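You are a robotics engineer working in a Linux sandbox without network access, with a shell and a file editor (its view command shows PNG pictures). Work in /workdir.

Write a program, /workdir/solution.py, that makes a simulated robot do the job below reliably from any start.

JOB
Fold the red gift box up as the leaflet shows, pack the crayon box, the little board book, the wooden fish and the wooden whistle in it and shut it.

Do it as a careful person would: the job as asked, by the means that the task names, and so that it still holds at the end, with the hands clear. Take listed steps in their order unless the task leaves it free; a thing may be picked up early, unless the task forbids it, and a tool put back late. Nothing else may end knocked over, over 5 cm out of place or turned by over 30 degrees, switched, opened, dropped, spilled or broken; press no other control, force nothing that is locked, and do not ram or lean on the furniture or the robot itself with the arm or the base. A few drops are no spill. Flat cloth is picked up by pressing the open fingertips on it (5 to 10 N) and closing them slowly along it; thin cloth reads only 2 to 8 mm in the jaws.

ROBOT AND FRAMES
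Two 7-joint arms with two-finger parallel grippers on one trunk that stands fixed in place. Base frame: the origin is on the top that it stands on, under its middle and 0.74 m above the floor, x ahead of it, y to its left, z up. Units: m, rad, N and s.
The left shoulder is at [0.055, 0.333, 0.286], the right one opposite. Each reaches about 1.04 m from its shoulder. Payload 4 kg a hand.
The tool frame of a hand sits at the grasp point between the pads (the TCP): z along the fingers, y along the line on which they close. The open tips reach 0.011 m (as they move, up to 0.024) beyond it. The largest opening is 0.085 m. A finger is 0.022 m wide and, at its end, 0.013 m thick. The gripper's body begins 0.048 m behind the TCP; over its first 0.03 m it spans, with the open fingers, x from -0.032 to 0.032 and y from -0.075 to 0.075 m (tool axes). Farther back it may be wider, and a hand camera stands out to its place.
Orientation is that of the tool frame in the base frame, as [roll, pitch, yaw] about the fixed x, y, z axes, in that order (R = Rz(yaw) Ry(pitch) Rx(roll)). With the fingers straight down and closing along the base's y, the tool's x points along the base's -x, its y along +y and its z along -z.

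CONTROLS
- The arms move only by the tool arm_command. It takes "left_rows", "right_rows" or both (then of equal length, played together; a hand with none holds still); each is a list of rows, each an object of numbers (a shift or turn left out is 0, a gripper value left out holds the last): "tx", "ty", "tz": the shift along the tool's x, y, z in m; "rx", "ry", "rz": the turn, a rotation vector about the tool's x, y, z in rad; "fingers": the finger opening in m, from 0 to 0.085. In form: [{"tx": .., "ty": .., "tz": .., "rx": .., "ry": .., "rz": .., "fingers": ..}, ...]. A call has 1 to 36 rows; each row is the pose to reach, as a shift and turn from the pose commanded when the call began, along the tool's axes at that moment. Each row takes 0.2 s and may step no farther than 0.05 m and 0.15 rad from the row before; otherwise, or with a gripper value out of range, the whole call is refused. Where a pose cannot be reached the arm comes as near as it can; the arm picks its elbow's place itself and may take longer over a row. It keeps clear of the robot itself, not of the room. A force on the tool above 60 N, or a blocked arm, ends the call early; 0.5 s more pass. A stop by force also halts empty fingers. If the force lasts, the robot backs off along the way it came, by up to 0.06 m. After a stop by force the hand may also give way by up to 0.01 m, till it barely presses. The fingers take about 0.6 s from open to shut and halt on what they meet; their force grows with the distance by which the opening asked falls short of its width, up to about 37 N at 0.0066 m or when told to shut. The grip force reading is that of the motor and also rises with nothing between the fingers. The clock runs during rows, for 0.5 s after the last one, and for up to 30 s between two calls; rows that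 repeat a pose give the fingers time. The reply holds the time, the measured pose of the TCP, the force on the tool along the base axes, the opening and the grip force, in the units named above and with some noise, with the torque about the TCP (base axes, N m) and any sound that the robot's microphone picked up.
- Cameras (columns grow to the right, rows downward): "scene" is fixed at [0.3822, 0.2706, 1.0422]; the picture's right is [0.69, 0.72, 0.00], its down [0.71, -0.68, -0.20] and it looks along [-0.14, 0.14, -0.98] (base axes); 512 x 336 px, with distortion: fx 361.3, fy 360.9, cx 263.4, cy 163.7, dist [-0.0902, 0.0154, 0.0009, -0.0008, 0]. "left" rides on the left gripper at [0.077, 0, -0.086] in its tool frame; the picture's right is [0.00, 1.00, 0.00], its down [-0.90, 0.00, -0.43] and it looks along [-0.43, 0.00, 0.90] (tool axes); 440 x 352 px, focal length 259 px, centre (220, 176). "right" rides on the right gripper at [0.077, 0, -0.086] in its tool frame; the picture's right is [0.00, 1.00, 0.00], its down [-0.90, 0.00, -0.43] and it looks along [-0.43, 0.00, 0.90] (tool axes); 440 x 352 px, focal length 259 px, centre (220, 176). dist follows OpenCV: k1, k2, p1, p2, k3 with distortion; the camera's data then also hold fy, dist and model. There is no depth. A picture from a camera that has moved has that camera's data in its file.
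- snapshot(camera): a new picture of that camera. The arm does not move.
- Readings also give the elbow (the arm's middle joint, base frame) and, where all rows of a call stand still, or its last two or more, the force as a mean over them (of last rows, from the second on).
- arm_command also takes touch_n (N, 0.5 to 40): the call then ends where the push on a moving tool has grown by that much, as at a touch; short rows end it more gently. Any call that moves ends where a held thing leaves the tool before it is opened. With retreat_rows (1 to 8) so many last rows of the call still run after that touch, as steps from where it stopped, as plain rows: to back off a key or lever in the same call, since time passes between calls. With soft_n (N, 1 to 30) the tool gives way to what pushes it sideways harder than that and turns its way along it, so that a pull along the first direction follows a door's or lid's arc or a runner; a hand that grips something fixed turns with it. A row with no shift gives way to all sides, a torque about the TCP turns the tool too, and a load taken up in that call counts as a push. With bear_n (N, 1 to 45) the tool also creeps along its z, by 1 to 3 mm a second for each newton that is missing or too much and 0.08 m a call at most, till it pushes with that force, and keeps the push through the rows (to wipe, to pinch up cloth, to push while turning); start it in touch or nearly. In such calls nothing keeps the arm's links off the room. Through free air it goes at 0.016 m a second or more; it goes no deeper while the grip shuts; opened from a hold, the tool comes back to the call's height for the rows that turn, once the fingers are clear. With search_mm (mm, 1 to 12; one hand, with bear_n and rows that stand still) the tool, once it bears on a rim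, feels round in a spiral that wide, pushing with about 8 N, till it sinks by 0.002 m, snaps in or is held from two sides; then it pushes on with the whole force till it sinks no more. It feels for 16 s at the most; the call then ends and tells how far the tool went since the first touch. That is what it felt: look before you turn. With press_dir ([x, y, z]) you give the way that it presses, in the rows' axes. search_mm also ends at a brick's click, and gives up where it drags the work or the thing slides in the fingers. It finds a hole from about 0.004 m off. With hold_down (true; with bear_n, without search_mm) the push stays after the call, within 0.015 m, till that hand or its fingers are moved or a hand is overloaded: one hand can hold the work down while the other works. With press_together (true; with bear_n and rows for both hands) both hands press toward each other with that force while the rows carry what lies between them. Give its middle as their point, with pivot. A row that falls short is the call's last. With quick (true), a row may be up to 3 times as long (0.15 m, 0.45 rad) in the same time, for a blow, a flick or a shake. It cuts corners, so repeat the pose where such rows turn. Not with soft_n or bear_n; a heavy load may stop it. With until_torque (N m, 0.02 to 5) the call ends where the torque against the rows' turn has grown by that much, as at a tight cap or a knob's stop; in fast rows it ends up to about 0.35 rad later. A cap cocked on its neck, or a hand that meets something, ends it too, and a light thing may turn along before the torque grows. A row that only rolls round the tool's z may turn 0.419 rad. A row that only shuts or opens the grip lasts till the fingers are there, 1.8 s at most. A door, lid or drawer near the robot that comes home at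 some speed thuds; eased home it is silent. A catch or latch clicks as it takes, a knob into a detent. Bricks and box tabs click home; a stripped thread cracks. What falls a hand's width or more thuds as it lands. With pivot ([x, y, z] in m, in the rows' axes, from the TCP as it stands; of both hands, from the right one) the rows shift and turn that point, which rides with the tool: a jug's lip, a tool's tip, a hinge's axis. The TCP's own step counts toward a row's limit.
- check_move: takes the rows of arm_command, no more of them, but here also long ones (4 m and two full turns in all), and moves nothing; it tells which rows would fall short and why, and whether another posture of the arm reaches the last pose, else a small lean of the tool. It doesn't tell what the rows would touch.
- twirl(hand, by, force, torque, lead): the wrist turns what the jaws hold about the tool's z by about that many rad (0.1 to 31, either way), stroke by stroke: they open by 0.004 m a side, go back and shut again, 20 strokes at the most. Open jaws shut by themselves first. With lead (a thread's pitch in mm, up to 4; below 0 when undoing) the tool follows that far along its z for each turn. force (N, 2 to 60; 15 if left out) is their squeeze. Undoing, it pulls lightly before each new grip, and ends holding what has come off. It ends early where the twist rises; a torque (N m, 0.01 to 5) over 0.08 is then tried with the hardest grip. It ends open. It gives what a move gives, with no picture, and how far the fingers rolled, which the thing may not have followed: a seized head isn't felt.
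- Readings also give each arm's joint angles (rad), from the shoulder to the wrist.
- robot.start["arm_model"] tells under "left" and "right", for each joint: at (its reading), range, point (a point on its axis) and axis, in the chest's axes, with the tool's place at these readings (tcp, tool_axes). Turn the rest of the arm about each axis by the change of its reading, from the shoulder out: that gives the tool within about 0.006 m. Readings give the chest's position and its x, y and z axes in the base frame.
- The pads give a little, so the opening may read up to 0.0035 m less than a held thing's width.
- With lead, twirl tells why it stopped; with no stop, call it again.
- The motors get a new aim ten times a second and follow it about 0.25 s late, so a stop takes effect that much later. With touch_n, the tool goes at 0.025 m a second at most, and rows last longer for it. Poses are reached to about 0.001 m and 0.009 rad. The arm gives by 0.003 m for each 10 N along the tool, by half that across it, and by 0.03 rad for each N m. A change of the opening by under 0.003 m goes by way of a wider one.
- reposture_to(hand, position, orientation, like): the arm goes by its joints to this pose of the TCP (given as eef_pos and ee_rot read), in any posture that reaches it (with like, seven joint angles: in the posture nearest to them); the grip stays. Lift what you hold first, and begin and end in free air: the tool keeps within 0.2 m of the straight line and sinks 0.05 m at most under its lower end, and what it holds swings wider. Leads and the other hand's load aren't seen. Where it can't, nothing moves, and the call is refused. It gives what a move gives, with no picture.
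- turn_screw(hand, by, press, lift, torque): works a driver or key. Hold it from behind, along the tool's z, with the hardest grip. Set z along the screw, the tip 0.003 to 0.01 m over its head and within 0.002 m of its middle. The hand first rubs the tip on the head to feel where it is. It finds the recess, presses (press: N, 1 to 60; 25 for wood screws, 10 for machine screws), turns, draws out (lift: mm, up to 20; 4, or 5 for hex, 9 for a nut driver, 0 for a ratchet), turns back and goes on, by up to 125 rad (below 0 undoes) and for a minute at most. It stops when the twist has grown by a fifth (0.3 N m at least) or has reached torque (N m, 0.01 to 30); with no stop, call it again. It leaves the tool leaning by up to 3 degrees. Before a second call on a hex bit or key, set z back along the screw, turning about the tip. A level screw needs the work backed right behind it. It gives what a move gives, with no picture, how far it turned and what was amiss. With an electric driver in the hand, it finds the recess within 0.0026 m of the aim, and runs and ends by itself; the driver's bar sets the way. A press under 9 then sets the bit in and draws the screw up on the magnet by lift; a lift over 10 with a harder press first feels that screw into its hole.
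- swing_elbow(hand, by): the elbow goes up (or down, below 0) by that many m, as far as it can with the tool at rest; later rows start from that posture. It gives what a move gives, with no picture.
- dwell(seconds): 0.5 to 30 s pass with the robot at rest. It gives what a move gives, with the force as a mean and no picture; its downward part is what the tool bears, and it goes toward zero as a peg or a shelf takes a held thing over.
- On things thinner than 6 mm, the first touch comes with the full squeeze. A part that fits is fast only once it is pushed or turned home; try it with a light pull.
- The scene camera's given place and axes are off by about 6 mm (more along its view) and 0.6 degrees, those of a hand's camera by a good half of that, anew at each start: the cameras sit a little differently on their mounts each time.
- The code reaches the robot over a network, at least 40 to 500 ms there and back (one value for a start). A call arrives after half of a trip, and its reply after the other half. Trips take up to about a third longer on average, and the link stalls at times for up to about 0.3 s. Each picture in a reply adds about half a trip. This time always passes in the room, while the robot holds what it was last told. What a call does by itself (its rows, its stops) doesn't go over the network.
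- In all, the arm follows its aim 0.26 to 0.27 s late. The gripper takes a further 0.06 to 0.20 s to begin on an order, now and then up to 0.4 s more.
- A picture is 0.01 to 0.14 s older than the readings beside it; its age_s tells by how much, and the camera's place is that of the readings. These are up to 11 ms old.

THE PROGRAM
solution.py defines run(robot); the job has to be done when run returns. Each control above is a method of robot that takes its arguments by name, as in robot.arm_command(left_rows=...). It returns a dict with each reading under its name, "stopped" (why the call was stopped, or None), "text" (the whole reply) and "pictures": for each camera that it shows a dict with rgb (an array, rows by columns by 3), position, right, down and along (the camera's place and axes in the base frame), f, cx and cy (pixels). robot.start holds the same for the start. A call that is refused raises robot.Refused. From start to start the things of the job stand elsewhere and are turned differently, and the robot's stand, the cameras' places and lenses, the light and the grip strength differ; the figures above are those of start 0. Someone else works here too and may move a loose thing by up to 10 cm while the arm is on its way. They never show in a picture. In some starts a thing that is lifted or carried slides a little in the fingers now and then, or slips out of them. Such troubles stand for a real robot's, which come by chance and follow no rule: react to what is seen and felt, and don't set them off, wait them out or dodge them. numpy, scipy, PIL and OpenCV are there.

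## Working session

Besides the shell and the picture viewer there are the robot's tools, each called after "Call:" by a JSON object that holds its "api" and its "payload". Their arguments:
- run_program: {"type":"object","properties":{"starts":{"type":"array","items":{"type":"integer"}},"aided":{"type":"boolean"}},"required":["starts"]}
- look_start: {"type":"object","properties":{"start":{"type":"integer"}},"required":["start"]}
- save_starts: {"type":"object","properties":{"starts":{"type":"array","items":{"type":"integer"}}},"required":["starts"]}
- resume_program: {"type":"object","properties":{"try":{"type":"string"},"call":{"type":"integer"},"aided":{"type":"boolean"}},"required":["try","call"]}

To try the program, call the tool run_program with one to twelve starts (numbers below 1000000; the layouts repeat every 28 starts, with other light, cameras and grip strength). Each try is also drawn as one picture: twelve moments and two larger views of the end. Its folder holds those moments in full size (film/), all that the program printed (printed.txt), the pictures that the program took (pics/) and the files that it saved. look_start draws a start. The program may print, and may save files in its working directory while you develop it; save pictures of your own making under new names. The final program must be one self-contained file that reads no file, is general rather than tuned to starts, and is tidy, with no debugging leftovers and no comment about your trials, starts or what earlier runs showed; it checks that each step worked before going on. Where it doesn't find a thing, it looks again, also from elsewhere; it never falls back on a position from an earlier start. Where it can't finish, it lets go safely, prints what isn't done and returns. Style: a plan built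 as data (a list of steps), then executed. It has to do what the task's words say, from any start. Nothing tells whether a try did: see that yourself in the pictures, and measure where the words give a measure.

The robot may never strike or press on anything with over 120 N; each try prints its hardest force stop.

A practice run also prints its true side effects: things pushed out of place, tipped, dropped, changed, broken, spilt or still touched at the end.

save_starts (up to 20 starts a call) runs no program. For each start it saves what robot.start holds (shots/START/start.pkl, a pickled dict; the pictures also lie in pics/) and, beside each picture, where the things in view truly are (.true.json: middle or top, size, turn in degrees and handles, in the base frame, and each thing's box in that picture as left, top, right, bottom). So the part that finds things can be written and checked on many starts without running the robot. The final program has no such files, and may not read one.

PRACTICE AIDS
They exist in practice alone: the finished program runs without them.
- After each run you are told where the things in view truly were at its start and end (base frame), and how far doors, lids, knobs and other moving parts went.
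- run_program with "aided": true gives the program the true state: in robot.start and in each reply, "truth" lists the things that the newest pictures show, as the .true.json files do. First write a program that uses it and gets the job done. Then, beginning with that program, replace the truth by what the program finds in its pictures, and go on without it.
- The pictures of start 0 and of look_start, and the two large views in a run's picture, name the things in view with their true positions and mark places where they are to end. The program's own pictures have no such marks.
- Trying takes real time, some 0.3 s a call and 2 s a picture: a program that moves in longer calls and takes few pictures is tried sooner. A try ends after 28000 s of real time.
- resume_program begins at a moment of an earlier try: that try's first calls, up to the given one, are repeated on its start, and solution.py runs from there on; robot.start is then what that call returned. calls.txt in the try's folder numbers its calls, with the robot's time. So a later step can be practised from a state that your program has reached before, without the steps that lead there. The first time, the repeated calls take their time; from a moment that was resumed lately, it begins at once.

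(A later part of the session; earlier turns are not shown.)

```bash
cd /workdir && cat parts/9a_job.py parts/9b_plan.py
```

```text
# ------------------------------------------------------------------------------------------------ the job
BOX_VIEWS = [view(0.04, lean, 0.39) for lean in (20, 8)]
TABLE_VIEWS = [view(0, lean, 0.43) for lean in (-12, 5)]
WELL_FITTED, TOY_SEEN, TOY_CLEAR = 0.75, 0.35, 0.48


def toy_points(name, place):
    return place.point(np.r_[rim(TOYS[name].outline, 0.008)[0], [0 * Z]] + TOY_HEIGHT * Z)


class Eyes:
    """What is known of the table and the things on it, and the looking that keeps it up to date."""

    def __init__(self, body):
        self.body = body
        self.room = Room(np.array([0.01 * X] + [arm.shoulder * (1, 1, 0) for arm in body.arm.values()]))
        self.planner = Planner(body.arm, self.room)
        self.lens = {hand: np.zeros(len(LENS_DOUBT)) for hand in HANDS}
        self.place, self.angles, self.toys, self.last_seen = None, {}, {}, Place(0.3, 0, 0)
        self.overview, self.ours = [], []

    def note(self):
        self.room.put(self.place.point(card_points(self.angles)), [toy_points(*toy) for toy in self.toys.items()])

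    def make_room(self, hand, way):
        """Take the other hand out of the way of these poses."""
        idle, arm = other(hand), self.body.arm[hand]
        balls = arm.along(*arrays(way + [self.body.aim[hand]]))[1]
        if gap(balls[:-1], self.body.balls(idle)).min() < 0.05:
            self.body.travel(idle, self.planner.resting(idle, self.body.aim[idle], balls), self.room)

    def photograph(self, hand):
        posts = [post + z * Z for post in self.room.posts for z in np.arange(0.02, 0.4, 0.04)]
        balls = np.r_[posts, self.body.balls(other(hand)), self.body.balls(hand)[OUTER:]]
        return Picture(self.body.picture(hand), self.lens[hand], balls, np.r_[np.full(len(posts), 0.046), RADII, RADII[OUTER:]])

    def photograph_at(self, target, poses, hands=HANDS, dislike=np.zeros_like):
        hand, pose = self.planner.viewpoint(target, poses, hands, dislike)
        self.make_room(hand, [shifted(pose, ahead * pose.R @ SIGHT) for ahead in (0, 0.1, 0.2)])
        self.body.travel(hand, opened(pose, self.body.aim[hand].opening), self.room)
        return self.photograph(hand)

    def look_round(self):
        """Lift the hands where they are and turn their cameras all round."""
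        for hand in HANDS:
            p, R, _ = self.body.aim[hand]
            self.body.move(hand, [Pose(vec(p[0], p[1], max(p[2], 0.34)), R, OPEN)])
        for hand in HANDS:
            start = self.body.aim[hand]
            roll = np.degrees(self.body.arm[hand].chart(start)[2])
            for goal in np.linspace(130, -130, 5) * (1 if roll > 0 else -1):
                self.body.move(hand, [start._replace(R=turn(Z, goal - roll) @ start.R)])
                self.overview.append(self.photograph(hand))

    def sweep(self, near):
        """Pictures of one part of the table after another, the nearest to a point first."""
        spots = grid((-0.1, -0.9), (0.6, 0.91), 0.3).reshape(-1, 3)
        for spot in [near] + sorted(spots[self.room.inside(spots) > -0.05], key=lambda spot: norm(spot - near)):
            try:
                yield self.photograph_at(spot, TABLE_VIEWS)
            except Failed as trouble:
                print(f"Looking at the table: {trouble}")

    def spot_card(self, pictures):
        """Seek the card about the largest patch of red that the pictures agree on."""
        red, views = share(pictures, self.room.points, [picture.card for picture in pictures])
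        patches, _ = ndimage.label((red > 0.5) & (self.room.inside(self.room.points) > -0.15))
        sizes = np.bincount(patches.ravel(), minlength=2)[1:]
        if sizes.max() < 100:
            return None
        middle = self.room.points[patches == 1 + sizes.argmax()].mean(0)
        place, _, quality = fit_card(pictures, search_card(pictures, middle, 0.12, self.angles), self.angles, {})
        return place if quality > 0.4 else None

    def seek_card(self, near):
        pictures = []
        for picture in self.sweep(near):
            pictures.append(picture)
            place = self.spot_card(pictures)
            if place:
                return place
        raise Failed("the box was not found")

    def spot_toy(self, pictures, name, near, radius, least=TOY_CLEAR):
        """Seek a toy on the table within some distance of a point: roughly at first, then closely."""
        for cell, turn_step in ((0.004, 15), (0.001, 3)):
            points = grid(near - radius - 0.05, near + radius + 0.05, cell)
            handicap = (self.room.inside(points) < 0.012) + 0.2 * norm(points - near) + (norm(points - near) > radius)
            place, score = search_toy(pictures, [picture.gay for picture in pictures], name, points, handicap, turn_step)
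            near, radius = place.p, 0.012
        return place if score > least else None

    def map_others(self):
        self.ours += [toy_points(*toy) for toy in self.toys.items()]
        self.room.find_others(self.overview, np.concatenate(self.ours))
        self.note()

    def survey(self):
        """Find the table, the card, the toys and what else is there, and learn how the cameras sit."""
        self.look_round()
        self.room.outline_table(self.overview)
        self.place = self.spot_card(self.overview) or self.seek_card(0.3 * X)
        self.place = fit_card(self.overview, self.place, {}, {}, list(self.lens.values()))[0]
        self.ours = [self.place.point(card_points({}))]
        toys = {name: self.spot_toy(self.overview, name, self.place.p, 0.75, TOY_SEEN) for name in TOYS}
        self.toys = {name: place for name, place in toys.items() if place}
        self.map_others()
        near = []
        for hand in HANDS * 2:
            sides = [np.degrees(np.arctan2(*-picture.axes[1::-1, 1])) for picture in near[-2:-1]]
            near.append(self.photograph_at(self.place.p, BOX_VIEWS + TABLE_VIEWS, [hand], lambda a: sum(cos(a - side) for side in sides)))
        self.overview += near
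        self.place, _, quality = fit_card(self.overview, self.place, {}, {}, list(self.lens.values()))
        if quality < WELL_FITTED:
            raise Failed("the card does not look as expected")
        self.map_others()

    def box_pictures(self, side):
        """Two pictures of the box, from a side (an angle in its frame) and from the opposite one, if the arms allow."""
        yaw = self.place.numbers[2] + side
        first = self.photograph_at(self.place.p, BOX_VIEWS, HANDS, lambda a: 0.6 * sin(a - yaw) ** 2)
        side = np.degrees(np.arctan2(*(first.position - self.place.p)[1::-1]))
        return [first, self.photograph_at(self.place.p, BOX_VIEWS, HANDS, lambda a: 0.3 * sin(a - yaw) ** 2 + 1.5 * (1 + cos(a - side)))]

    def look(self, guesses=({},), side=0):
        """Find the box anew. Gives the angles measured under that guess at its creases which suits the pictures best."""
        for attempt in range(3):
            pictures, fits = self.box_pictures(side), []
            for rank, guess in enumerate(guesses):
                angles = {**self.angles, **guess}
                doubts = {name: 15 if name in guess else 5 if name in angles else 1 for name in CREASES}
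                fit = fit_card(pictures, self.place, angles, doubts)
                if max([fit[2]] + [found[3] for found in fits]) < WELL_FITTED:
                    refit = fit_card(pictures, search_card(pictures, self.place.p, 0.14, angles), angles, doubts)
                    fit = max(fit, refit, key=lambda found: found[2])
                fits.append((mismatch(pictures, *fit[:2]) + 150 * (rank > 0), *fit))
            _, place, angles, quality = min(fits, key=lambda found: found[0])
            moved, self.place = norm(place.p - self.place.p), place if quality > 0.4 else self.seek_card(self.place.p)
            self.note()
            if quality > WELL_FITTED and moved < 0.06:
                return angles
        raise Failed("the box does not look as expected")

    def check_box(self, hand):
        """A picture from where a hand is has to agree with the box's place."""
        place, _, quality = fit_card([self.photograph(hand)], self.place, self.angles, dict.fromkeys(self.angles, 5), (), 0.002)
        if quality < 0.5 or norm(place.p - self.place.p) > 0.008 or abs(wrap(place.numbers[2] - self.place.numbers[2])) > 2.5:
            raise Failed("the box is not where it was")

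    def obstacles(self, name):
        """The points of the box and of the toys on the table but one."""
        return cKDTree(np.concatenate([self.place.point(card_points(self.angles))]
                                      + [toy_points(*toy) for toy in self.toys.items() if toy[0] != name]))

    def forget(self, name):
        self.last_seen = self.toys.pop(name, self.last_seen)
        self.note()

    def find_toy(self, name):
        """Look for a toy where it was last seen, then all over the table."""
        self.forget(name)
        for picture in self.sweep(self.last_seen.p):
            place = self.spot_toy([picture], name, picture.position * (1, 1, 0), 0.4)
            if place:
                self.toys[name] = place
                return self.map_others()
        raise Failed(f"the {name} was not found")

    def toy_from(self, hand, name):
        """Find a toy anew, from where a hand is if it can be seen from there. Gives whether it could."""
        place = self.spot_toy([self.photograph(hand)], name, self.toys[name].p, 0.03)
        if place is None:
            self.find_toy(name)
            return False
        self.toys[name] = place
        self.note()
        return True

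    def toy_in_box(self, name):
        """A toy's place in the box's frame, or None if it is not seen there."""
        self.look()
        box = self.place
        picture = self.photograph_at(box.p, TABLE_VIEWS[:1], HANDS, lambda a: 0.2 * sin(a - box.numbers[2]))
        points = grid(box.p - 0.13, box.p + 0.13, 0.001, THICK)
        outside = (np.abs(box.local(points)[..., :2]) > (0.085, 0.05)).any(-1)
        place, score = search_toy([picture], [~picture.red], name, points, outside, 3)
        return Place(*box.local(place.p)[:2], place.numbers[2] - box.numbers[2]) if score > TOY_CLEAR else None


class Job:
    """The steps of the job. Each looks whether it has worked, and raises Failed if not."""

    def __init__(self, robot):
        self.body = Body(robot)
        self.eyes = Eyes(self.body)
        self.room, self.planner = self.eyes.room, self.eyes.planner
        self.holder = None

    def survey(self, step, again):
        self.eyes.survey()

    def approach(self, hand, way, carrying=False):
        self.eyes.make_room(hand, way)
        self.body.travel(hand, way[0], self.room, carrying)

    def nip(self, hand):
        if not 0.001 < self.body.grip(hand, 0.0) < 0.007:
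            raise Failed("the card is not between the fingers")

    def take_hold(self, hand, hold):
        above, pose = self.eyes.place.way(hold.way)
        self.holder = hand
        self.body.travel(hand, above, self.room)
        if hold.verb == "stop":
            return self.body.move(hand, [pose], 0.01)
        self.eyes.check_box(hand)
        if hold.verb == "press":
            return self.body.press(hand, pose, hold.amount)
        self.body.move(hand, [drawn_back(pose, 0.05)])
        if self.body.feel(hand, pose, 5, 0.005):
            raise Failed("the fingers met something on their way down to the front wall")
        self.nip(hand)
        if hold.amount:
            self.body.move(hand, [opened(raised(pose, -hold.amount), 0.0)])

    def leave_hold(self, hand, hold):
        above, pose = self.eyes.place.way(hold.way)
        if hold.verb == "pinch":
            self.body.move(hand, [opened(pose, 0.0)])
            self.body.grip(hand, pose.opening)
        self.body.move(hand, [above])

    def slide(self, hand, hold, places):
        """Take the box by its front wall and slide it through some places."""
        way = [place.pose(opened(raised(hold.way[1], 0.0003), 0.0)) for place in places]
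        self.eyes.make_room(hand, self.eyes.place.way(hold.way) + way)
        self.take_hold(hand, hold)
        try:
            self.body.move(hand, way, 0.02, carrying=True)
        finally:
            self.eyes.place = places[int(np.argmin([self.body.miss(hand, pose) for pose in way]))]
            self.eyes.note()
        self.leave_hold(hand, hold)

    def drag(self, hand, hold, places):
        """Press on the flat card and draw it toward some places. It follows by two thirds of the fingers' travel."""
        by = 1.5 * (places[:4][-1].p - self.eyes.place.p)
        way = [shifted(pose, -by / 6) for pose in self.eyes.place.way(hold.way)]
        self.approach(hand, way + [shifted(way[1], by)])
        self.body.drag(hand, way[1], by, 0.004)
        self.eyes.place = places[:4][-1]

    def bring_box(self, states, rate):
        """Bring the box to where a step suits the arms. Gives the way of doing the step there."""
        hoped = 0.0
        for attempt in range(10):
            here = self.eyes.place.numbers[None]
            cost, choices = rate(here)
            if cost[0] + self.planner.lying(here, states)[0] < hoped + 0.2:
                return choices[0]
            hoped, legs = self.planner.destination(self.eyes.place, self.eyes.angles, states, rate)
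            if not legs:
                return choices[0]
            if legs[0][1].verb == "press":
                self.drag(*legs[0])
            else:
                for leg in legs:
                    self.slide(*leg)
            self.eyes.look()
        raise Failed("the box could not be brought to a place that suits the arms")

    def feel_edge(self, hand, edge, droop):
        """Feel for the table and then for a flap's edge. Gives how far that is from where it was expected."""
        start = self.body.aim[hand]
        low = raised(start, edge.p[2] - droop - start.p[2])
        level = (self.body.feel(hand, low, 3) or low).p[2] + 0.0003 - edge.p[2]
        inward = unit(edge.p - low.p - droop * Z)
        if level > 0.002:
            raise Failed("the fingers came down on something")
        self.body.move(hand, [raised(low, droop + level)])
        touch = self.body.feel(hand, shifted(edge, 0.007 * inward + level * Z), 2, 0.002)
        if touch is None or abs((touch.p - edge.p) @ inward) > 0.006:
            raise Failed("the flap's edge was not where it was seen")
        return (touch.p - edge.p) @ inward * inward + level * Z

    def click_home(self, hand, way, step, clicks):
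        """Go along a way until more clicks have been heard than so many."""
        for pose in way:
            self.body.move(hand, [pose], step)
            if self.body.clicks > clicks:
                return
        raise Failed("the wall's tabs did not click home")

    def perform(self, folding, resting):
        worker, holder, place = folding.worker, other(folding.worker), self.eyes.place
        held_late = any(move is HOLD for move in folding.strokes[0])
        if not held_late:
            self.eyes.make_room(holder, place.way(folding.hold.way))
            self.take_hold(holder, folding.hold)
        for stroke in folding.strokes:
            way, offset, clicks = place.way(poses_of(stroke)), np.zeros(3), self.body.clicks
            if held_late:
                self.eyes.make_room(worker, way)
            self.body.travel(worker, way[0], self.room)
            for move in stroke:
                way = [shifted(pose, offset * (1, 1, np.clip(1.7 - pose.p[2] / 0.035, 0, 1))) for pose in place.way(move.way)]
                offset[2] = 0
                if move.verb == "go":
                    self.body.move(worker, way, move.amount)
                if move.verb == "click":
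                    self.click_home(worker, way, move.amount, clicks)
                if move.verb == "stay":
                    self.body.wait(move.amount)
                if move.verb == "nip":
                    self.nip(worker)
                if move.verb == "edge":
                    offset = self.feel_edge(worker, way[0], move.amount)
                if move.verb == "drag":
                    self.body.drag(worker, way[0], place.R @ move.amount, 0.002)
                if move.verb == "hold":
                    self.take_hold(holder, folding.hold)
        self.eyes.angles.update(resting)
        self.eyes.note()
        self.eyes.make_room(holder, place.way(folding.hold.way))
        self.leave_hold(holder, folding.hold)

    def folded_right(self, step, before):
        """Look whether the creases of a fold rest where they should."""
        guesses = [{name: before.get(name, 0) * (1 - t) + angle * t for name, angle in step.resting.items()} for t in (1, 0.5, 0)]
        guesses += [{**step.resting, name: before.get(name, 0)} for name in step.furthest if len(step.furthest) > 1]
        angles = self.eyes.look(guesses, step.seen_from)
        done = all(abs(angles[name] - angle) < step.tolerance for name, angle in step.resting.items())
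        self.eyes.angles.update(step.resting if done else {name: angles[name] for name in step.resting})
        self.eyes.note()
        return done

    def fold(self, step, again):
        before = dict(self.eyes.angles)
        if again and self.folded_right(step, before):
            return
        states = [{**before, **{name: before.get(name, 0) * (1 - t) + angle * t for name, angle in step.furthest.items()}}
                  for t in (0, 0.1, 0.3, 0.6, 1)]
        self.perform(self.bring_box(states, lambda places: self.planner.folding(places, step.methods)), step.resting)
        if not self.folded_right(step, before):
            raise Failed("the card did not stay folded")

    def takings(self, name):
        return self.planner.taking(self.eyes.toys[name].numbers[None], name, self.eyes.obstacles(name))

    def free_toy(self, name):
        """While a toy lies where no hand takes it up well, draw it away by its top."""
        for attempt in range(8):
            awkward = min(cost[0] for cost in self.takings(name).values())
            if awkward < 0.5:
                return
            cost, hand, way, by = self.planner.drawing(self.eyes.toys[name], name, self.eyes.obstacles(name))
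            if awkward < min(NEVER, cost / 2):
                return
            if cost > NEVER / 2:
                break
            self.approach(hand, way + [shifted(way[1], by)])
            planned = self.eyes.toys[name]
            if self.eyes.toy_from(hand, name) and norm(self.eyes.toys[name].p - planned.p) < 0.02:
                self.body.drag(hand, shifted(way[1], self.eyes.toys[name].p - planned.p), by, 0.0015)
                self.eyes.toys[name] = Place(*self.eyes.toys[name].numbers + by)
                self.eyes.find_toy(name)
        raise Failed(f"the {name} lies out of the hands' reach")

    def aim_at_toy(self, name):
        """Bring a hand over a toy, till its picture agrees with the aim. Gives the way of packing it."""
        hand = None
        for attempt in range(5):
            cost, choices = self.planner.packing(self.eyes.place.numbers[None], self.takings(name))
            if cost[0] > NEVER:
                break
            way = self.eyes.toys[name].way(grasp_way(choices[0].grasp))
            if hand == choices[0].hand and self.body.miss(hand, way[0]) < 0.025:
                return choices[0]
            self.approach(choices[0].hand, way)
            hand = choices[0].hand if self.eyes.toy_from(choices[0].hand, name) else None
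        raise Failed(f"the {name} is not where it can be taken up")

    def holds(self, hand, name):
        return -0.008 < self.body.opening(hand) - TOYS[name].width < 0.005

    def put_down(self, hand, name, way, in_box):
        """Carry a toy to the top of a way, feel down it, let go and come back up."""
        above, pose = (opened(pose, 0.0) for pose in way)
        self.approach(hand, [above, pose], carrying=True)
        if in_box:
            self.eyes.check_box(hand)
        if not self.holds(hand, name):
            raise Failed(f"the {name} slipped out of the fingers")
        touch = self.body.feel(hand, raised(pose, -0.002), 3)
        if touch and touch.p[2] > pose.p[2] + 0.03 and self.holds(hand, name):
            self.body.move(hand, [above], carrying=True)
            raise Failed(f"the {name} met something on its way down")
        self.body.grip(hand, TOYS[name].width + 0.006)
        self.body.move(hand, [opened(above, TOYS[name].width + 0.006)], 0.015)

    def settle_toy(self, name):
        """Whether a toy is in the box. If it lies in the way of the lid's flaps, draw it inward."""
        for attempt in range(3):
            toy = self.eyes.toy_in_box(name)
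            if toy is None:
                return False
            corners = toy.point(TOYS[name].outline)[:, :2]
            low, high = TOY_BOUNDS[0] - corners.min(0), TOY_BOUNDS[1] - corners.max(0)
            if (low <= 0).all() and (high >= 0).all():
                return True
            by = np.r_[np.clip(0, np.minimum(low + 0.004, (low + high) / 2), np.maximum(high - 0.004, (low + high) / 2)), 0]
            method = draw_in_box(toy.p, by + 0.002 * unit(by))
            self.perform(self.bring_box([self.eyes.angles], lambda places: self.planner.folding(places, [method])), {})
        raise Failed(f"the {name} lies in the way of the lid's flaps")

    def pack(self, step, again):
        name = step.toy
        if again and self.settle_toy(name):
            return
        if again or name not in self.eyes.toys:
            self.eyes.find_toy(name)
        self.free_toy(name)
        takings = self.takings(name)
        self.bring_box([self.eyes.angles], lambda places: self.planner.packing(places, takings))
        hand, grasp, way = self.aim_at_toy(name)
        above, pose = self.eyes.toys[name].way(grasp_way(grasp))
        self.body.move(hand, [above, drawn_back(pose, 0.03)])
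        if self.body.feel(hand, pose, 4):
            raise Failed(f"the fingers met something on their way down to the {name}")
        self.body.grip(hand, 0.0)
        if not self.holds(hand, name):
            raise Failed(f"the {name} is not between the fingers")
        self.eyes.forget(name)
        try:
            self.body.move(hand, [opened(above, 0.0)], 0.02, carrying=True)
            self.put_down(hand, name, self.eyes.place.way(way), True)
        except Failed:
            if self.holds(hand, name):
                self.put_down(hand, name, [above, pose], False)
            raise
        if not self.settle_toy(name):
            raise Failed(f"the {name} is not seen in the box")

    def let_go(self):
        """Open the fingers a little and draw each hand back out of the work, the holding one last."""
        for hand in sorted(HANDS, key=lambda hand: hand == self.holder):
            pose = self.body.pose(hand)
            try:
                if pose.p[2] < 0.24:
                    self.body.grip(hand, min(pose.opening + 0.02, OPEN))
                    self.body.move(hand, [drawn_back(self.body.aim[hand], 0.1)], 0.015)
            except Failed as trouble:
                print(f"Letting go: {trouble}")


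# ------------------------------------------------------------------------------------------------ the plan
Step = namedtuple("Step", "name action toy methods furthest resting tolerance seen_from", defaults=[None] * 6)
SIDE_NAMES = {1: "right", -1: "left"}
ATTEMPTS = 3


def fold(name, methods, furthest, resting, tolerance=20, seen_from=0):
    """A fold: the ways of doing it, how far its creases are bent, and the angles at which they then rest."""
    return Step(name, Job.fold, None, methods, furthest, resting, tolerance, seen_from)


def both(crease, angle):
    return {(crease, side): angle for side in SIDES}


PLAN = [
    Step("find the things", Job.survey),
    fold("raise the front wall", [front_wall(u) for u in (0.035, -0.035, 0.07, -0.07)], {"front": 150}, {"front": 86, **both("front ear", -10)}),
    fold("raise the back wall", [back_wall(side) for side in SIDES], {"back": 150}, {"back": 84, "lid": 1, **both("back ear", -16)}),
    *[fold(f"fold the {SIDE_NAMES[side]} ears in", [ears(side)], {("front ear", side): 90, ("back ear", side): 90},
           {("front ear", side): 89, ("back ear", side): 89}, 30, 90) for side in SIDES],
    *[fold(f"roll the {SIDE_NAMES[side]} wall over its ears and lock it", [side_wall(side)], {("outer", side): 90},
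           {("outer", side): 90, ("top", side): 82, ("inner", side): 98, "front": 90, "back": 88}) for side in SIDES],
    *[Step(f"pack the {name}", Job.pack, name) for name in TOYS],
    *[fold(f"fold the lid's {SIDE_NAMES[side]} wing", [wing(side)], {("wing", side): 90}, {("wing", side): 98}) for side in SIDES],
    fold("fold the tuck flap", [tuck_flap(side) for side in SIDES], {"tuck": 110}, {"tuck": 68}),
    fold("shut the lid", [lid()], {"lid": 90}, {"lid": 91, "tuck": 89}, 8),
]


def carry_out(job, step):
    for attempt in range(ATTEMPTS):
        try:
            step.action(job, step, attempt > 0)
            return True
        except Failed as trouble:
            print(f"Could not {step.name}: {trouble}")
            job.let_go()
    return False


def run(robot):
    job = Job(robot)
    for number, step in enumerate(PLAN):
        if not carry_out(job, step):
            print("Not done: " + "; ".join(step.name for step in PLAN[number:]))
            return
    print("The box is folded, packed and shut.")
```

```bash
cd /workdir && cat parts/1_geometry.py parts/4_body.py
```

```text
"""Fold the red gift box, pack the four toys in it and shut it.

The box is described in its own frame: u to its right, v toward its lid, z up from the table.
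Lengths are in metres and angles in degrees unless a name or a comment says otherwise.
"""
from collections import namedtuple

import cv2
import numpy as np
from scipy import ndimage
from scipy.sparse import csr_matrix
from scipy.sparse.csgraph import dijkstra
from scipy.spatial import cKDTree
from scipy.spatial.transform import Rotation

# ------------------------------------------------------------------------------------------------ geometry
X, Y, Z = np.eye(3)
HANDS = ("left", "right")
OPEN = 0.085
Pose = namedtuple("Pose", "p R opening")


class Failed(Exception):
    """Something could not be done."""


def vec(*numbers):
    return np.array(numbers, float)


def norm(v):
    return np.linalg.norm(v, axis=-1)


def unit(v):
    return v / np.maximum(norm(v), 1e-12)[..., None]


def cos(degrees):
    return np.cos(np.radians(degrees))


def sin(degrees):
    return np.sin(np.radians(degrees))


def wrap(degrees):
    return (degrees + 180.0) % 360.0 - 180.0


def heading(degrees):
    return vec(cos(degrees), sin(degrees), 0)


def matrix(vectors):
    """The rotations of rotation vectors (..., 3) in rad."""
    vectors = np.array(vectors, float)
    return Rotation.from_rotvec(vectors.reshape(-1, 3)).as_matrix().reshape(*vectors.shape, 3)


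def rotvec(R):
    return Rotation.from_matrix(R).as_rotvec()


def turn(axis, degrees):
    return matrix(np.radians(degrees)[..., None] * axis)


def other(hand):
    return HANDS[1 - HANDS.index(hand)]


def tool(camera_side, toward=X, lean=0.0):
    """Tool axes: the fingers down, the camera on the given side, the wrist then leaned toward a direction."""
    return turn(unit(np.cross(Z, toward)), lean) @ np.stack([camera_side, np.cross(-Z, camera_side), -Z], 1)


def reach(opening):
    """How far the fingertips stand out beyond the TCP."""
    return np.sqrt(0.057 ** 2 - (opening / 2 - 0.0058) ** 2) - 0.0328


def tips(point, R, opening=0.0, edge=0):
    """The pose with the middle of the fingertips, or their edge on the tool's +x or -x side, at a point."""
    return Pose(point - R @ vec(0.011 * edge, 0, reach(opening)), R, opening)


def shifted(pose, by):
    return pose._replace(p=pose.p + by)


def raised(pose, by=0.08):
    return shifted(pose, by * Z)


def drawn_back(pose, by):
    return shifted(pose, -by * pose.R[:, 2])


def opened(pose, opening):
    return pose._replace(opening=opening)


def spun(way):
    """The same way with the camera on the other side."""
    return [pose._replace(R=pose.R * vec(-1, -1, 1)) for pose in way]


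def arrays(way):
    return np.array([pose.p for pose in way]), np.array([pose.R for pose in way])


def densify(way, step=0.045, angle=0.135):
    """The poses along a way after its first, no farther apart than a step and an angle (rad)."""
    poses = []
    for a, b in zip(way, way[1:]):
        twist = rotvec(a.R.T @ b.R)
        count = max(1, int(np.ceil(max(norm(b.p - a.p) / step, norm(twist) / angle))))
        poses += [Pose(a.p + (b.p - a.p) * t, a.R @ matrix(twist * t), b.opening) for t in np.arange(1, count + 1) / count]
    return poses


def thinned(way, step, angle):
    """A way without the poses that lie within a step and an angle (rad) of the one before."""
    kept = way[:1]
    for pose in way[1:-1]:
        if norm(pose.p - kept[-1].p) > step or norm(rotvec(kept[-1].R.T @ pose.R)) > angle:
            kept.append(pose)
    return kept + way[1:][-1:]


class Place:
    """A frame on the table: a thing's middle and its turn."""

    def __init__(self, x, y, yaw):
        self.numbers = vec(x, y, wrap(yaw))
        self.p, self.R = vec(x, y, 0), turn(Z, yaw)

    def point(self, local):
        return local @ self.R.T + self.p

    def local(self, point):
        return (point - self.p) @ self.R

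    def pose(self, pose):
        return Pose(self.point(pose.p), self.R @ pose.R, pose.opening)

    def way(self, poses):
        return [self.pose(pose) for pose in poses]


def at_places(places, points):
    """Points (n, 3) of a thing's frame in the base frame, for each of its places (m, 3)."""
    return points @ np.swapaxes(turn(Z, places[:, 2]), 1, 2) + (places * vec(1, 1, 0))[:, None]


def way_at_places(places, way):
    P, R = arrays(way)
    return at_places(places, P), turn(Z, places[:, 2])[:, None] @ R


# ------------------------------------------------------------------------------------------------ moving
class Body:
    """The two hands, moved along ways of poses in the base frame."""

    def __init__(self, robot):
        self.robot, self.last = robot, robot.start
        self.arm = {hand: Arm(robot.start, hand) for hand in HANDS}
        self.aim = {hand: self.pose(hand) for hand in HANDS}
        self.dice = np.random.default_rng(0)
        self.clicks = 0

    def call(self, name, **arguments):
        try:
            reply = getattr(self.robot, name)(**arguments)
        except self.robot.Refused as refusal:
            raise Failed(f"{name} was refused: {refusal}")
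        if "left_eef_pos" in reply:
            self.last = reply
        self.clicks += reply["text"].count("click")
        return reply

    def pose(self, hand):
        R = Rotation.from_euler("xyz", self.last[hand + "_ee_rot"]).as_matrix()
        return Pose(vec(*self.last[hand + "_eef_pos"]), R, min(max(self.opening(hand), 0.0), OPEN))

    def force(self, hand):
        return vec(*self.last[hand + "_contact_force"])

    def opening(self, hand):
        return self.last[hand + "_opening"]

    def balls(self, hand):
        return self.arm[hand].balls(*self.pose(hand)[:2], vec(*self.last[hand + "_elbow"]))

    def miss(self, hand, pose):
        now = self.pose(hand)
        return max(norm(now.p - pose.p), 0.1 * norm(rotvec(now.R.T @ pose.R)))

    def wait(self, seconds):
        self.call("dwell", seconds=float(seconds))

    def picture(self, hand):
        return self.call("snapshot", camera=hand)["pictures"][hand]

    def play(self, hand, poses, **options):
        """One call with a row for each pose. Gives why it was stopped, or None."""
        p, R, _ = self.aim[hand]
        names = ("tx", "ty", "tz", "rx", "ry", "rz", "fingers")
        rows = [dict(zip(names, map(float, [*(R.T @ (q - p)), *rotvec(R.T @ Q), opening]))) for q, Q, opening in poses]
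        stopped = self.call("arm_command", **{hand + "_rows": rows}, **options)["stopped"]
        giving_way = norm(self.force(hand)) > 2.5 and self.miss(hand, poses[-1]) < 0.02 and not stopped and not options
        self.aim[hand] = poses[-1] if giving_way else opened(self.pose(hand), poses[-1].opening)
        return stopped

    def move(self, hand, way, step=0.045, carrying=False):
        """Follow a way. The fingers leaving the card also stops a call; unless something is carried, go on then."""
        todo = densify([self.aim[hand], *way], step)
        for _ in range(30):
            todo = densify([self.aim[hand], todo[0]]) + todo[1:]
            part, todo = todo[:36], todo[36:]
            stopped = self.play(hand, part)
            if stopped and (carrying or "left the tool" not in stopped):
                raise Failed(f"the {hand} hand was stopped: {stopped}")
            if stopped:
                todo = part[int(np.argmin([self.miss(hand, pose) for pose in part])):] + todo
            if not todo:
                return
        raise Failed(f"the {hand} hand kept being stopped")

    def grip(self, hand, opening):
        """Gives the opening at which the fingers came to rest."""
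        self.play(hand, [opened(self.aim[hand], opening)])
        return self.opening(hand)

    def feel(self, hand, pose, newtons, step=0.004):
        """Go toward a pose until something is touched. Gives where that was, or None."""
        touched = self.play(hand, densify([self.aim[hand], pose], step)[:36], touch_n=newtons)
        return self.pose(hand) if touched else None

    def press(self, hand, pose, newtons):
        """Set the fingertips down at a pose and keep them pressed there."""
        self.move(hand, [shifted(pose, 0.004 * Z)])
        self.move(hand, [shifted(pose, -0.002 * Z)] * 2, step=0.004)
        self.play(hand, [self.aim[hand]] * 4, bear_n=newtons, hold_down=True, press_dir=(pose.R.T @ -Z).tolist())
        if self.force(hand)[2] < 0.5 * newtons or self.miss(hand, pose) > 0.008:
            raise Failed("the holding hand did not come to bear on the card")

    def drag(self, hand, pose, by, depth):
        """Feel down onto a thing at about a pose, press in by a depth, draw the fingertips along and lift them."""
        self.move(hand, [raised(pose, 0.025)])
        touch = self.feel(hand, raised(pose, -0.006), 3)
        if touch is None:
            raise Failed("there was nothing under the fingertips")
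        down = raised(opened(touch, pose.opening), -depth)
        self.move(hand, [down, shifted(down, by)], 0.005)
        self.move(hand, [drawn_back(shifted(down, by), 0.08)])

    def route(self, hand, goal, room, carrying):
        """The best of many ways through the air to a pose, or None where all of them touch something."""
        arm, standing = self.arm[hand], self.balls(other(hand))
        ends = np.array([arm.chart(self.aim[hand]), arm.chart(goal)])
        best = np.inf, None, False
        centre, t = ends, np.linspace(0, 1, 12, endpoint=False)[:, None]
        for spread in (0.15, 0.6, 1.2, 0.4, 0.2):
            chance = self.dice.random((80, 2, 2))
            vias = centre + spread * self.dice.normal(size=(80, 2, 6)) * (0.1, 0.1, 0.4, 0.05, 0.2, 0.04)
            if centre is ends:
                vias[..., :2] *= 1 - min(spread, 1) * chance[..., :1]
                vias[..., 5] = np.maximum(ends[:, 5], 0.38 * chance[:, :1, 1])
                vias[0] = ends
            corners = np.concatenate([np.tile(ends[0], (80, 1, 1)), vias, np.tile(ends[1], (80, 1, 1))], 1)
            lines = corners[:, :-1, None] + np.diff(corners, axis=1)[:, :, None] * t
            P, R = arm.charted(np.concatenate([lines.reshape(80, -1, 6), corners[:, -1:]], 1))
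            slack, balls = arm.along(P, R)
            free = np.minimum.reduce([gap(balls, standing) - 0.005, arm.from_trunk(balls), room.clearance(balls)])
            near_ends = [free[:, [k]] + 0.3 * norm(balls - balls[:, [k]]) for k in (0, -1)]
            tight = np.maximum(np.minimum(0.04, np.minimum(*near_ends)) - free, 0).max((1, 2))
            strained = np.maximum(np.minimum(0.5, slack[:, [0, -1]].min()) - slack, 0).max(1)
            cost = norm(np.diff(balls[:, :, [0, 1, 12]], axis=1)).mean(-1).sum(1) + 25 * tight + strained
            if carrying:
                cost += 10 * np.maximum(0.07 - room.inside(P), 0).mean(1) + P[..., 2].max(1)
            safe = (free > np.minimum(free[:, [0, -1]].min(1, keepdims=True), 0.004) - 0.004).all((1, 2))
            safe &= slack.min(1) > min(0.05, slack[:, [0, -1]].min()) - 0.01
            safe &= (P[..., 2].min(1) > ends[:, 5].min() - 0.004) | (not carrying)
            k = np.argmin(cost + 10 * ~safe)
            if cost[k] + 10 * ~safe[k] < best[0]:
                best = cost[k] + 10 * ~safe[k], [Pose(p, Q, goal.opening) for p, Q in zip(P[k], R[k])], safe[k]
                chosen, easy = vias[k], safe[k] and tight[k] < 0.004 and strained[k] < 0.1 and not carrying
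            if easy:
                break
            centre = chosen if spread != 0.15 and (best[2] or spread > 1) else ends
        return best[1] if best[2] else None

    def raise_elbow(self, hand):
        """The elbow strays to the side as the arm moves; the ways are planned with it on top."""
        top = self.arm[hand].posture(*self.pose(hand)[:2])[1]
        if norm(top - self.last[hand + "_elbow"]) > 0.055:
            self.call("swing_elbow", hand=hand, by=float(top[2] - self.last[hand + "_elbow"][2] + 0.02))

    def travel(self, hand, goal, room, carrying=False):
        if self.miss(hand, goal) > 0.004:
            self.raise_elbow(hand)
            way = self.route(hand, goal, room, carrying)
            if way is None:
                raise Failed(f"no free way for the {hand} hand")
            self.move(hand, thinned(way, 0.025, 0.09)[1:], carrying=carrying)
            self.raise_elbow(hand)
        if self.miss(hand, goal) > 0.003 or self.aim[hand].opening != goal.opening:
            self.move(hand, [goal], carrying=carrying)
        if self.miss(hand, goal) > 0.005:
            raise Failed(f"the {hand} hand did not get to its place")
```

```bash
cd /workdir && cat parts/2_card.py; grep -n "TOYS\b" -A12 parts/5_sight.py | head -60; cat lg; tail -30 runs/057_start24/log.txt; tail -30 runs/056_start24/log.txt
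```

```text
# ------------------------------------------------------------------------------------------------ the things
THICK = 0.003
SIDES = (1, -1)
Panel = namedtuple("Panel", "parent hinge axis outline")


def card_panels():
    """The flat card in mm: for each panel its parent, a point on its crease, the way it runs from there, its outline."""
    def mirrored(half):
        return half + [(-u, v) for u, v in half[::-1]]

    panels = {
        "base": (None, (0, 0), Y, mirrored([(98.2, -59), (98.2, 59)])),
        "front": ("base", (0, -59), -Y, mirrored([(0.1, -107), (7, -109), (13, -117.4), (95, -117.4), (95, -59)])),
        "back": ("base", (0, 59), Y, mirrored([(95, 59), (95, 118)])),
        "lid": ("back", (0, 118), Y, mirrored([(87, 118), (87, 232)])),
        "tuck": ("lid", (0, 232), Y, mirrored([(82, 232), (82, 268), (74.5, 280), (63, 285.3)]))}
    ear = [(95, 62), (149.5, 62), (149.5, 99.5), (126, 113.5), (95, 115)]
    for s in SIDES:
        for name, parent, outline in (
                ("front ear", "front", [(u, -v) for u, v in ear]),
                ("back ear", "back", ear),
                ("wing", "lid", [(87, 121), (104, 128), (121, 144.5), (136.7, 171), (136.7, 208.5), (87, 226)]),
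                ("outer", "base", [(98.2, -59.5), (157.2, -59.5), (157.2, 59.5), (98.2, 59.5)]),
                ("top", ("outer", s), [(157.2, -55), (164.2, -55), (164.2, 55), (157.2, 55)]),
                ("inner", ("top", s), [(164.2, -55), (221.3, -53), (221.3, 53), (164.2, 55)])):
            panels[name, s] = parent, (s * outline[0][0], 0), s * X, [(s * u, v) for u, v in outline]
    return {name: Panel(parent, vec(*hinge, 1.5) / 1000, np.cross(run, Z), np.pad(outline, ((0, 0), (0, 1))) / 1000)
            for name, (parent, hinge, run, outline) in panels.items()}


def rim(outline, spacing):
    """Points along a flat outline, and the outward normal at each."""
    points, normals = [], []
    ahead = np.roll(outline, -1, 0)
    sense = np.sign(np.cross(outline, ahead)[:, 2].sum())
    for a, b in zip(outline, ahead):
        count = int(np.ceil(norm(b - a) / spacing))
        points += [a + (b - a) * (k + 0.5) / count for k in range(count)]
        normals += [sense * np.cross(unit(b - a), Z)] * count
    return np.array(points), np.array(normals)


def surface(outline, spacing):
    """Points spread evenly over a flat outline."""
    low, high = outline.min(0), outline.max(0)
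    counts = np.ceil((high - low)[:2] / spacing).astype(int)
    cells = np.indices(counts).reshape(2, -1).T
    points = low[:2] + (cells + 0.5) / counts * (high - low)[:2]
    inside = [cv2.pointPolygonTest(np.float32(outline[:, :2]), tuple(point), False) >= 0 for point in points]
    return np.pad(points[inside], ((0, 0), (0, 1)))


CARD = card_panels()
CREASES = [name for name in CARD if name != "base"]
RIMS = {name: rim(panel.outline, 0.007) for name, panel in CARD.items()}
SURFACES = {name: surface(panel.outline, 0.02) for name, panel in CARD.items()}


def folded(angles):
    """Each panel's turn and shift in the box's frame, with the creases bent by these angles."""
    bends = matrix([CARD[name].axis * np.radians(angles.get(name, 0.0)) for name in CREASES])
    frames = {"base": (np.eye(3), np.zeros(3))}
    for name, bend in zip(CREASES, bends):
        R, p = frames[CARD[name].parent]
        frames[name] = R @ bend, R @ (CARD[name].hinge - bend @ CARD[name].hinge) + p
    return frames


def card_points(angles, rims=True):
    """Points on the folded card in the box's frame."""
    return np.concatenate([(np.r_[SURFACES[name], RIMS[name][0][::2]] if rims else SURFACES[name]) @ R.T + p
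                           for name, (R, p) in folded(angles).items()])


TOY_HEIGHT = 0.017
Toy = namedtuple("Toy", "hues outline width")


def toy(hues, half):
    """A toy by its range of hues and half of its outline in mm: x along it, y across it, 0 where it is gripped."""
    outline = np.pad(half + [(x, -y) for x, y in half[::-1]], ((0, 0), (0, 1))) / 1000
    return Toy(hues, outline, 2 * outline[:, 1].max())


TOYS = {"crayon box": toy((38, 62), [(-39, 23), (39, 23)]),
        "board book": toy((190, 240), [(-27, 27), (27, 27)]),
        "wooden fish": toy((13, 35), [(-39, 14), (-24, 6), (-12, 15), (2, 18), (15, 15), (27, 4)]),
        "wooden whistle": toy((95, 170), [(-41, 10), (41, 10)])}


165:    colour = np.float32(share(pictures, top, [picture.coloured(TOYS[name].hues) for picture in pictures])[0])
166-    filled = np.float32(np.minimum(share(pictures, top, masks)[0], share(pictures, points + 0.001 * Z, masks)[0]))
167-    best = -np.inf, None
168-    for yaw in range(0, 360, turn_step):
169:        inside = stamp(TOYS[name].outline, yaw, cell, int(0.06 / cell))
170-        ring = morph(inside, cv2.MORPH_DILATE, max(2, round(0.005 / cell))) & ~inside
171-        kernel = np.float32(inside / inside.sum() - ring / ring.sum())
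172-        own, solid = (cv2.filter2D(image, -1, kernel, borderType=cv2.BORDER_CONSTANT) for image in (colour, filled))
173-        score = np.minimum(0.25 * own + 0.75 * solid, 3 * own) - handicap
174-        if score.max() > best[0]:
175-            best = score.max(), Place(*points.reshape(-1, 3)[np.argmax(score), :2], yaw)
176-    return best[::-1]
177-
178-
#!/bin/bash
# lg [n] : log of newest run(s)
d=$(ls -d /workdir/runs/* | tail -${1:-1})
for r in $d; do echo "== $r"; sed -e 's/err(u,v,yaw)/e/' -e 's/  */ /g' $r/log.txt | grep -v -E "${2:-zzzz}" | cut -c1-${W:-170}; done
[430] STEP 11 fold the lid's right wing
[430]   destination 0.14 right 15 -> [ 0.2791  0.1964 36.5691] (11s)
[433]   check_box q=0.98 d=[-0.3  4.6] 0.3 err(u,v,yaw) -0.0 -1.4 -0.4 
[435] PRINT Could not fold the lid's right wing: the fingers met something on their way down to the front wall
[437] END 11 False cpu 11 pics 1 t 1258
[366]   holds True 0.0359 
[375]       fit q=0.98 mis=7831 f=92 b=89
[375]   look [  0.254  -0.006 176.748] err(u,v,yaw) 0.4 -0.9 -0.3 |  | T  
[378]   toy_in_box wooden fish [ 0.0545  0.0271 93.2515] score 0.79 true [0.0552 0.0169 0.012 ] 
[378] END 9 True cpu 5 pics 15 t 1073
[378] STEP 10 pack the wooden whistle
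[378]   drawing 0.31 right lean 40 by [0.15 0.   0.  ] 
[381]   spot_toy wooden whistle [0.0025 0.1795 9.    ] err -7.5 0.7 yaw 0 scores [0.62 0.74] 
[388]   spot_toy wooden whistle [ 0.0403  0.18   12.    ] err -1.5 -0.7 yaw 0 scores [0.62 0.75] 
[388]   drawing 0.24 right lean 40 by [0.12 0.   0.  ] 
[391]   spot_toy wooden whistle [ 0.0483  0.18   12.    ] err -9.3 1.0 yaw 0 scores [0.63 0.73] 
[398]   spot_toy wooden whistle [ 0.089   0.1794 15.    ] err -1.1 -0.1 yaw 0 scores [0.65 0.77] 
[398]   drawing 0.12 right lean 25 by [ 0.0564 -0.0205  0.    ] 
[401]   spot_toy wooden whistle [ 0.094   0.1794 15.    ] err -5.9 1.2 yaw 0 scores [0.67 0.77] 
[408]   spot_toy wooden whistle [ 0.1143  0.1692 15.    ] err -0.1 0.9 yaw 0 scores [0.64 0.76] 
[408]   destination 0.43  (7s)
[408]   bring_box [  0.2536  -0.0061 176.7485] right cost 0.40 lying 0.03 (7s)
[411]   spot_toy wooden whistle [ 0.1173  0.1692 15.    ] err -3.0 1.6 yaw 0 scores [0.7  0.88] 
[414]   holds True 0.0203 
[418]   check_box q=1.00 d=[ 1.9 -0.3] 0.1 err(u,v,yaw) 0.4 -0.9 -0.3 
[418]   holds True 0.0203 
[427]       fit q=0.99 mis=9372 f=92 b=89
[427]   look [  0.254  -0.004 176.569] err(u,v,yaw) -0.0 -1.4 -0.4 |  | T  
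[430]   toy_in_box wooden whistle [ 0.0197 -0.0279 -2.5691] score 0.66 true [ 0.0186 -0.0301  0.012 ] 
[430] END 10 True cpu 25 pics 26 t 1233
[430] STEP 11 fold the lid's right wing
[430]   destination 0.14 right 15 -> [ 0.2791  0.1964 36.5691] (10s)
[434]   FAILED check_box q=1.00 d=[-9.   4.6] 0.0 err(u,v,yaw) -0.0 -1.4 -0.4
[434] PRINT Could not fold the lid's right wing: the box is not where it was
[436] END 11 False cpu 11 pics 27 t 1255
```

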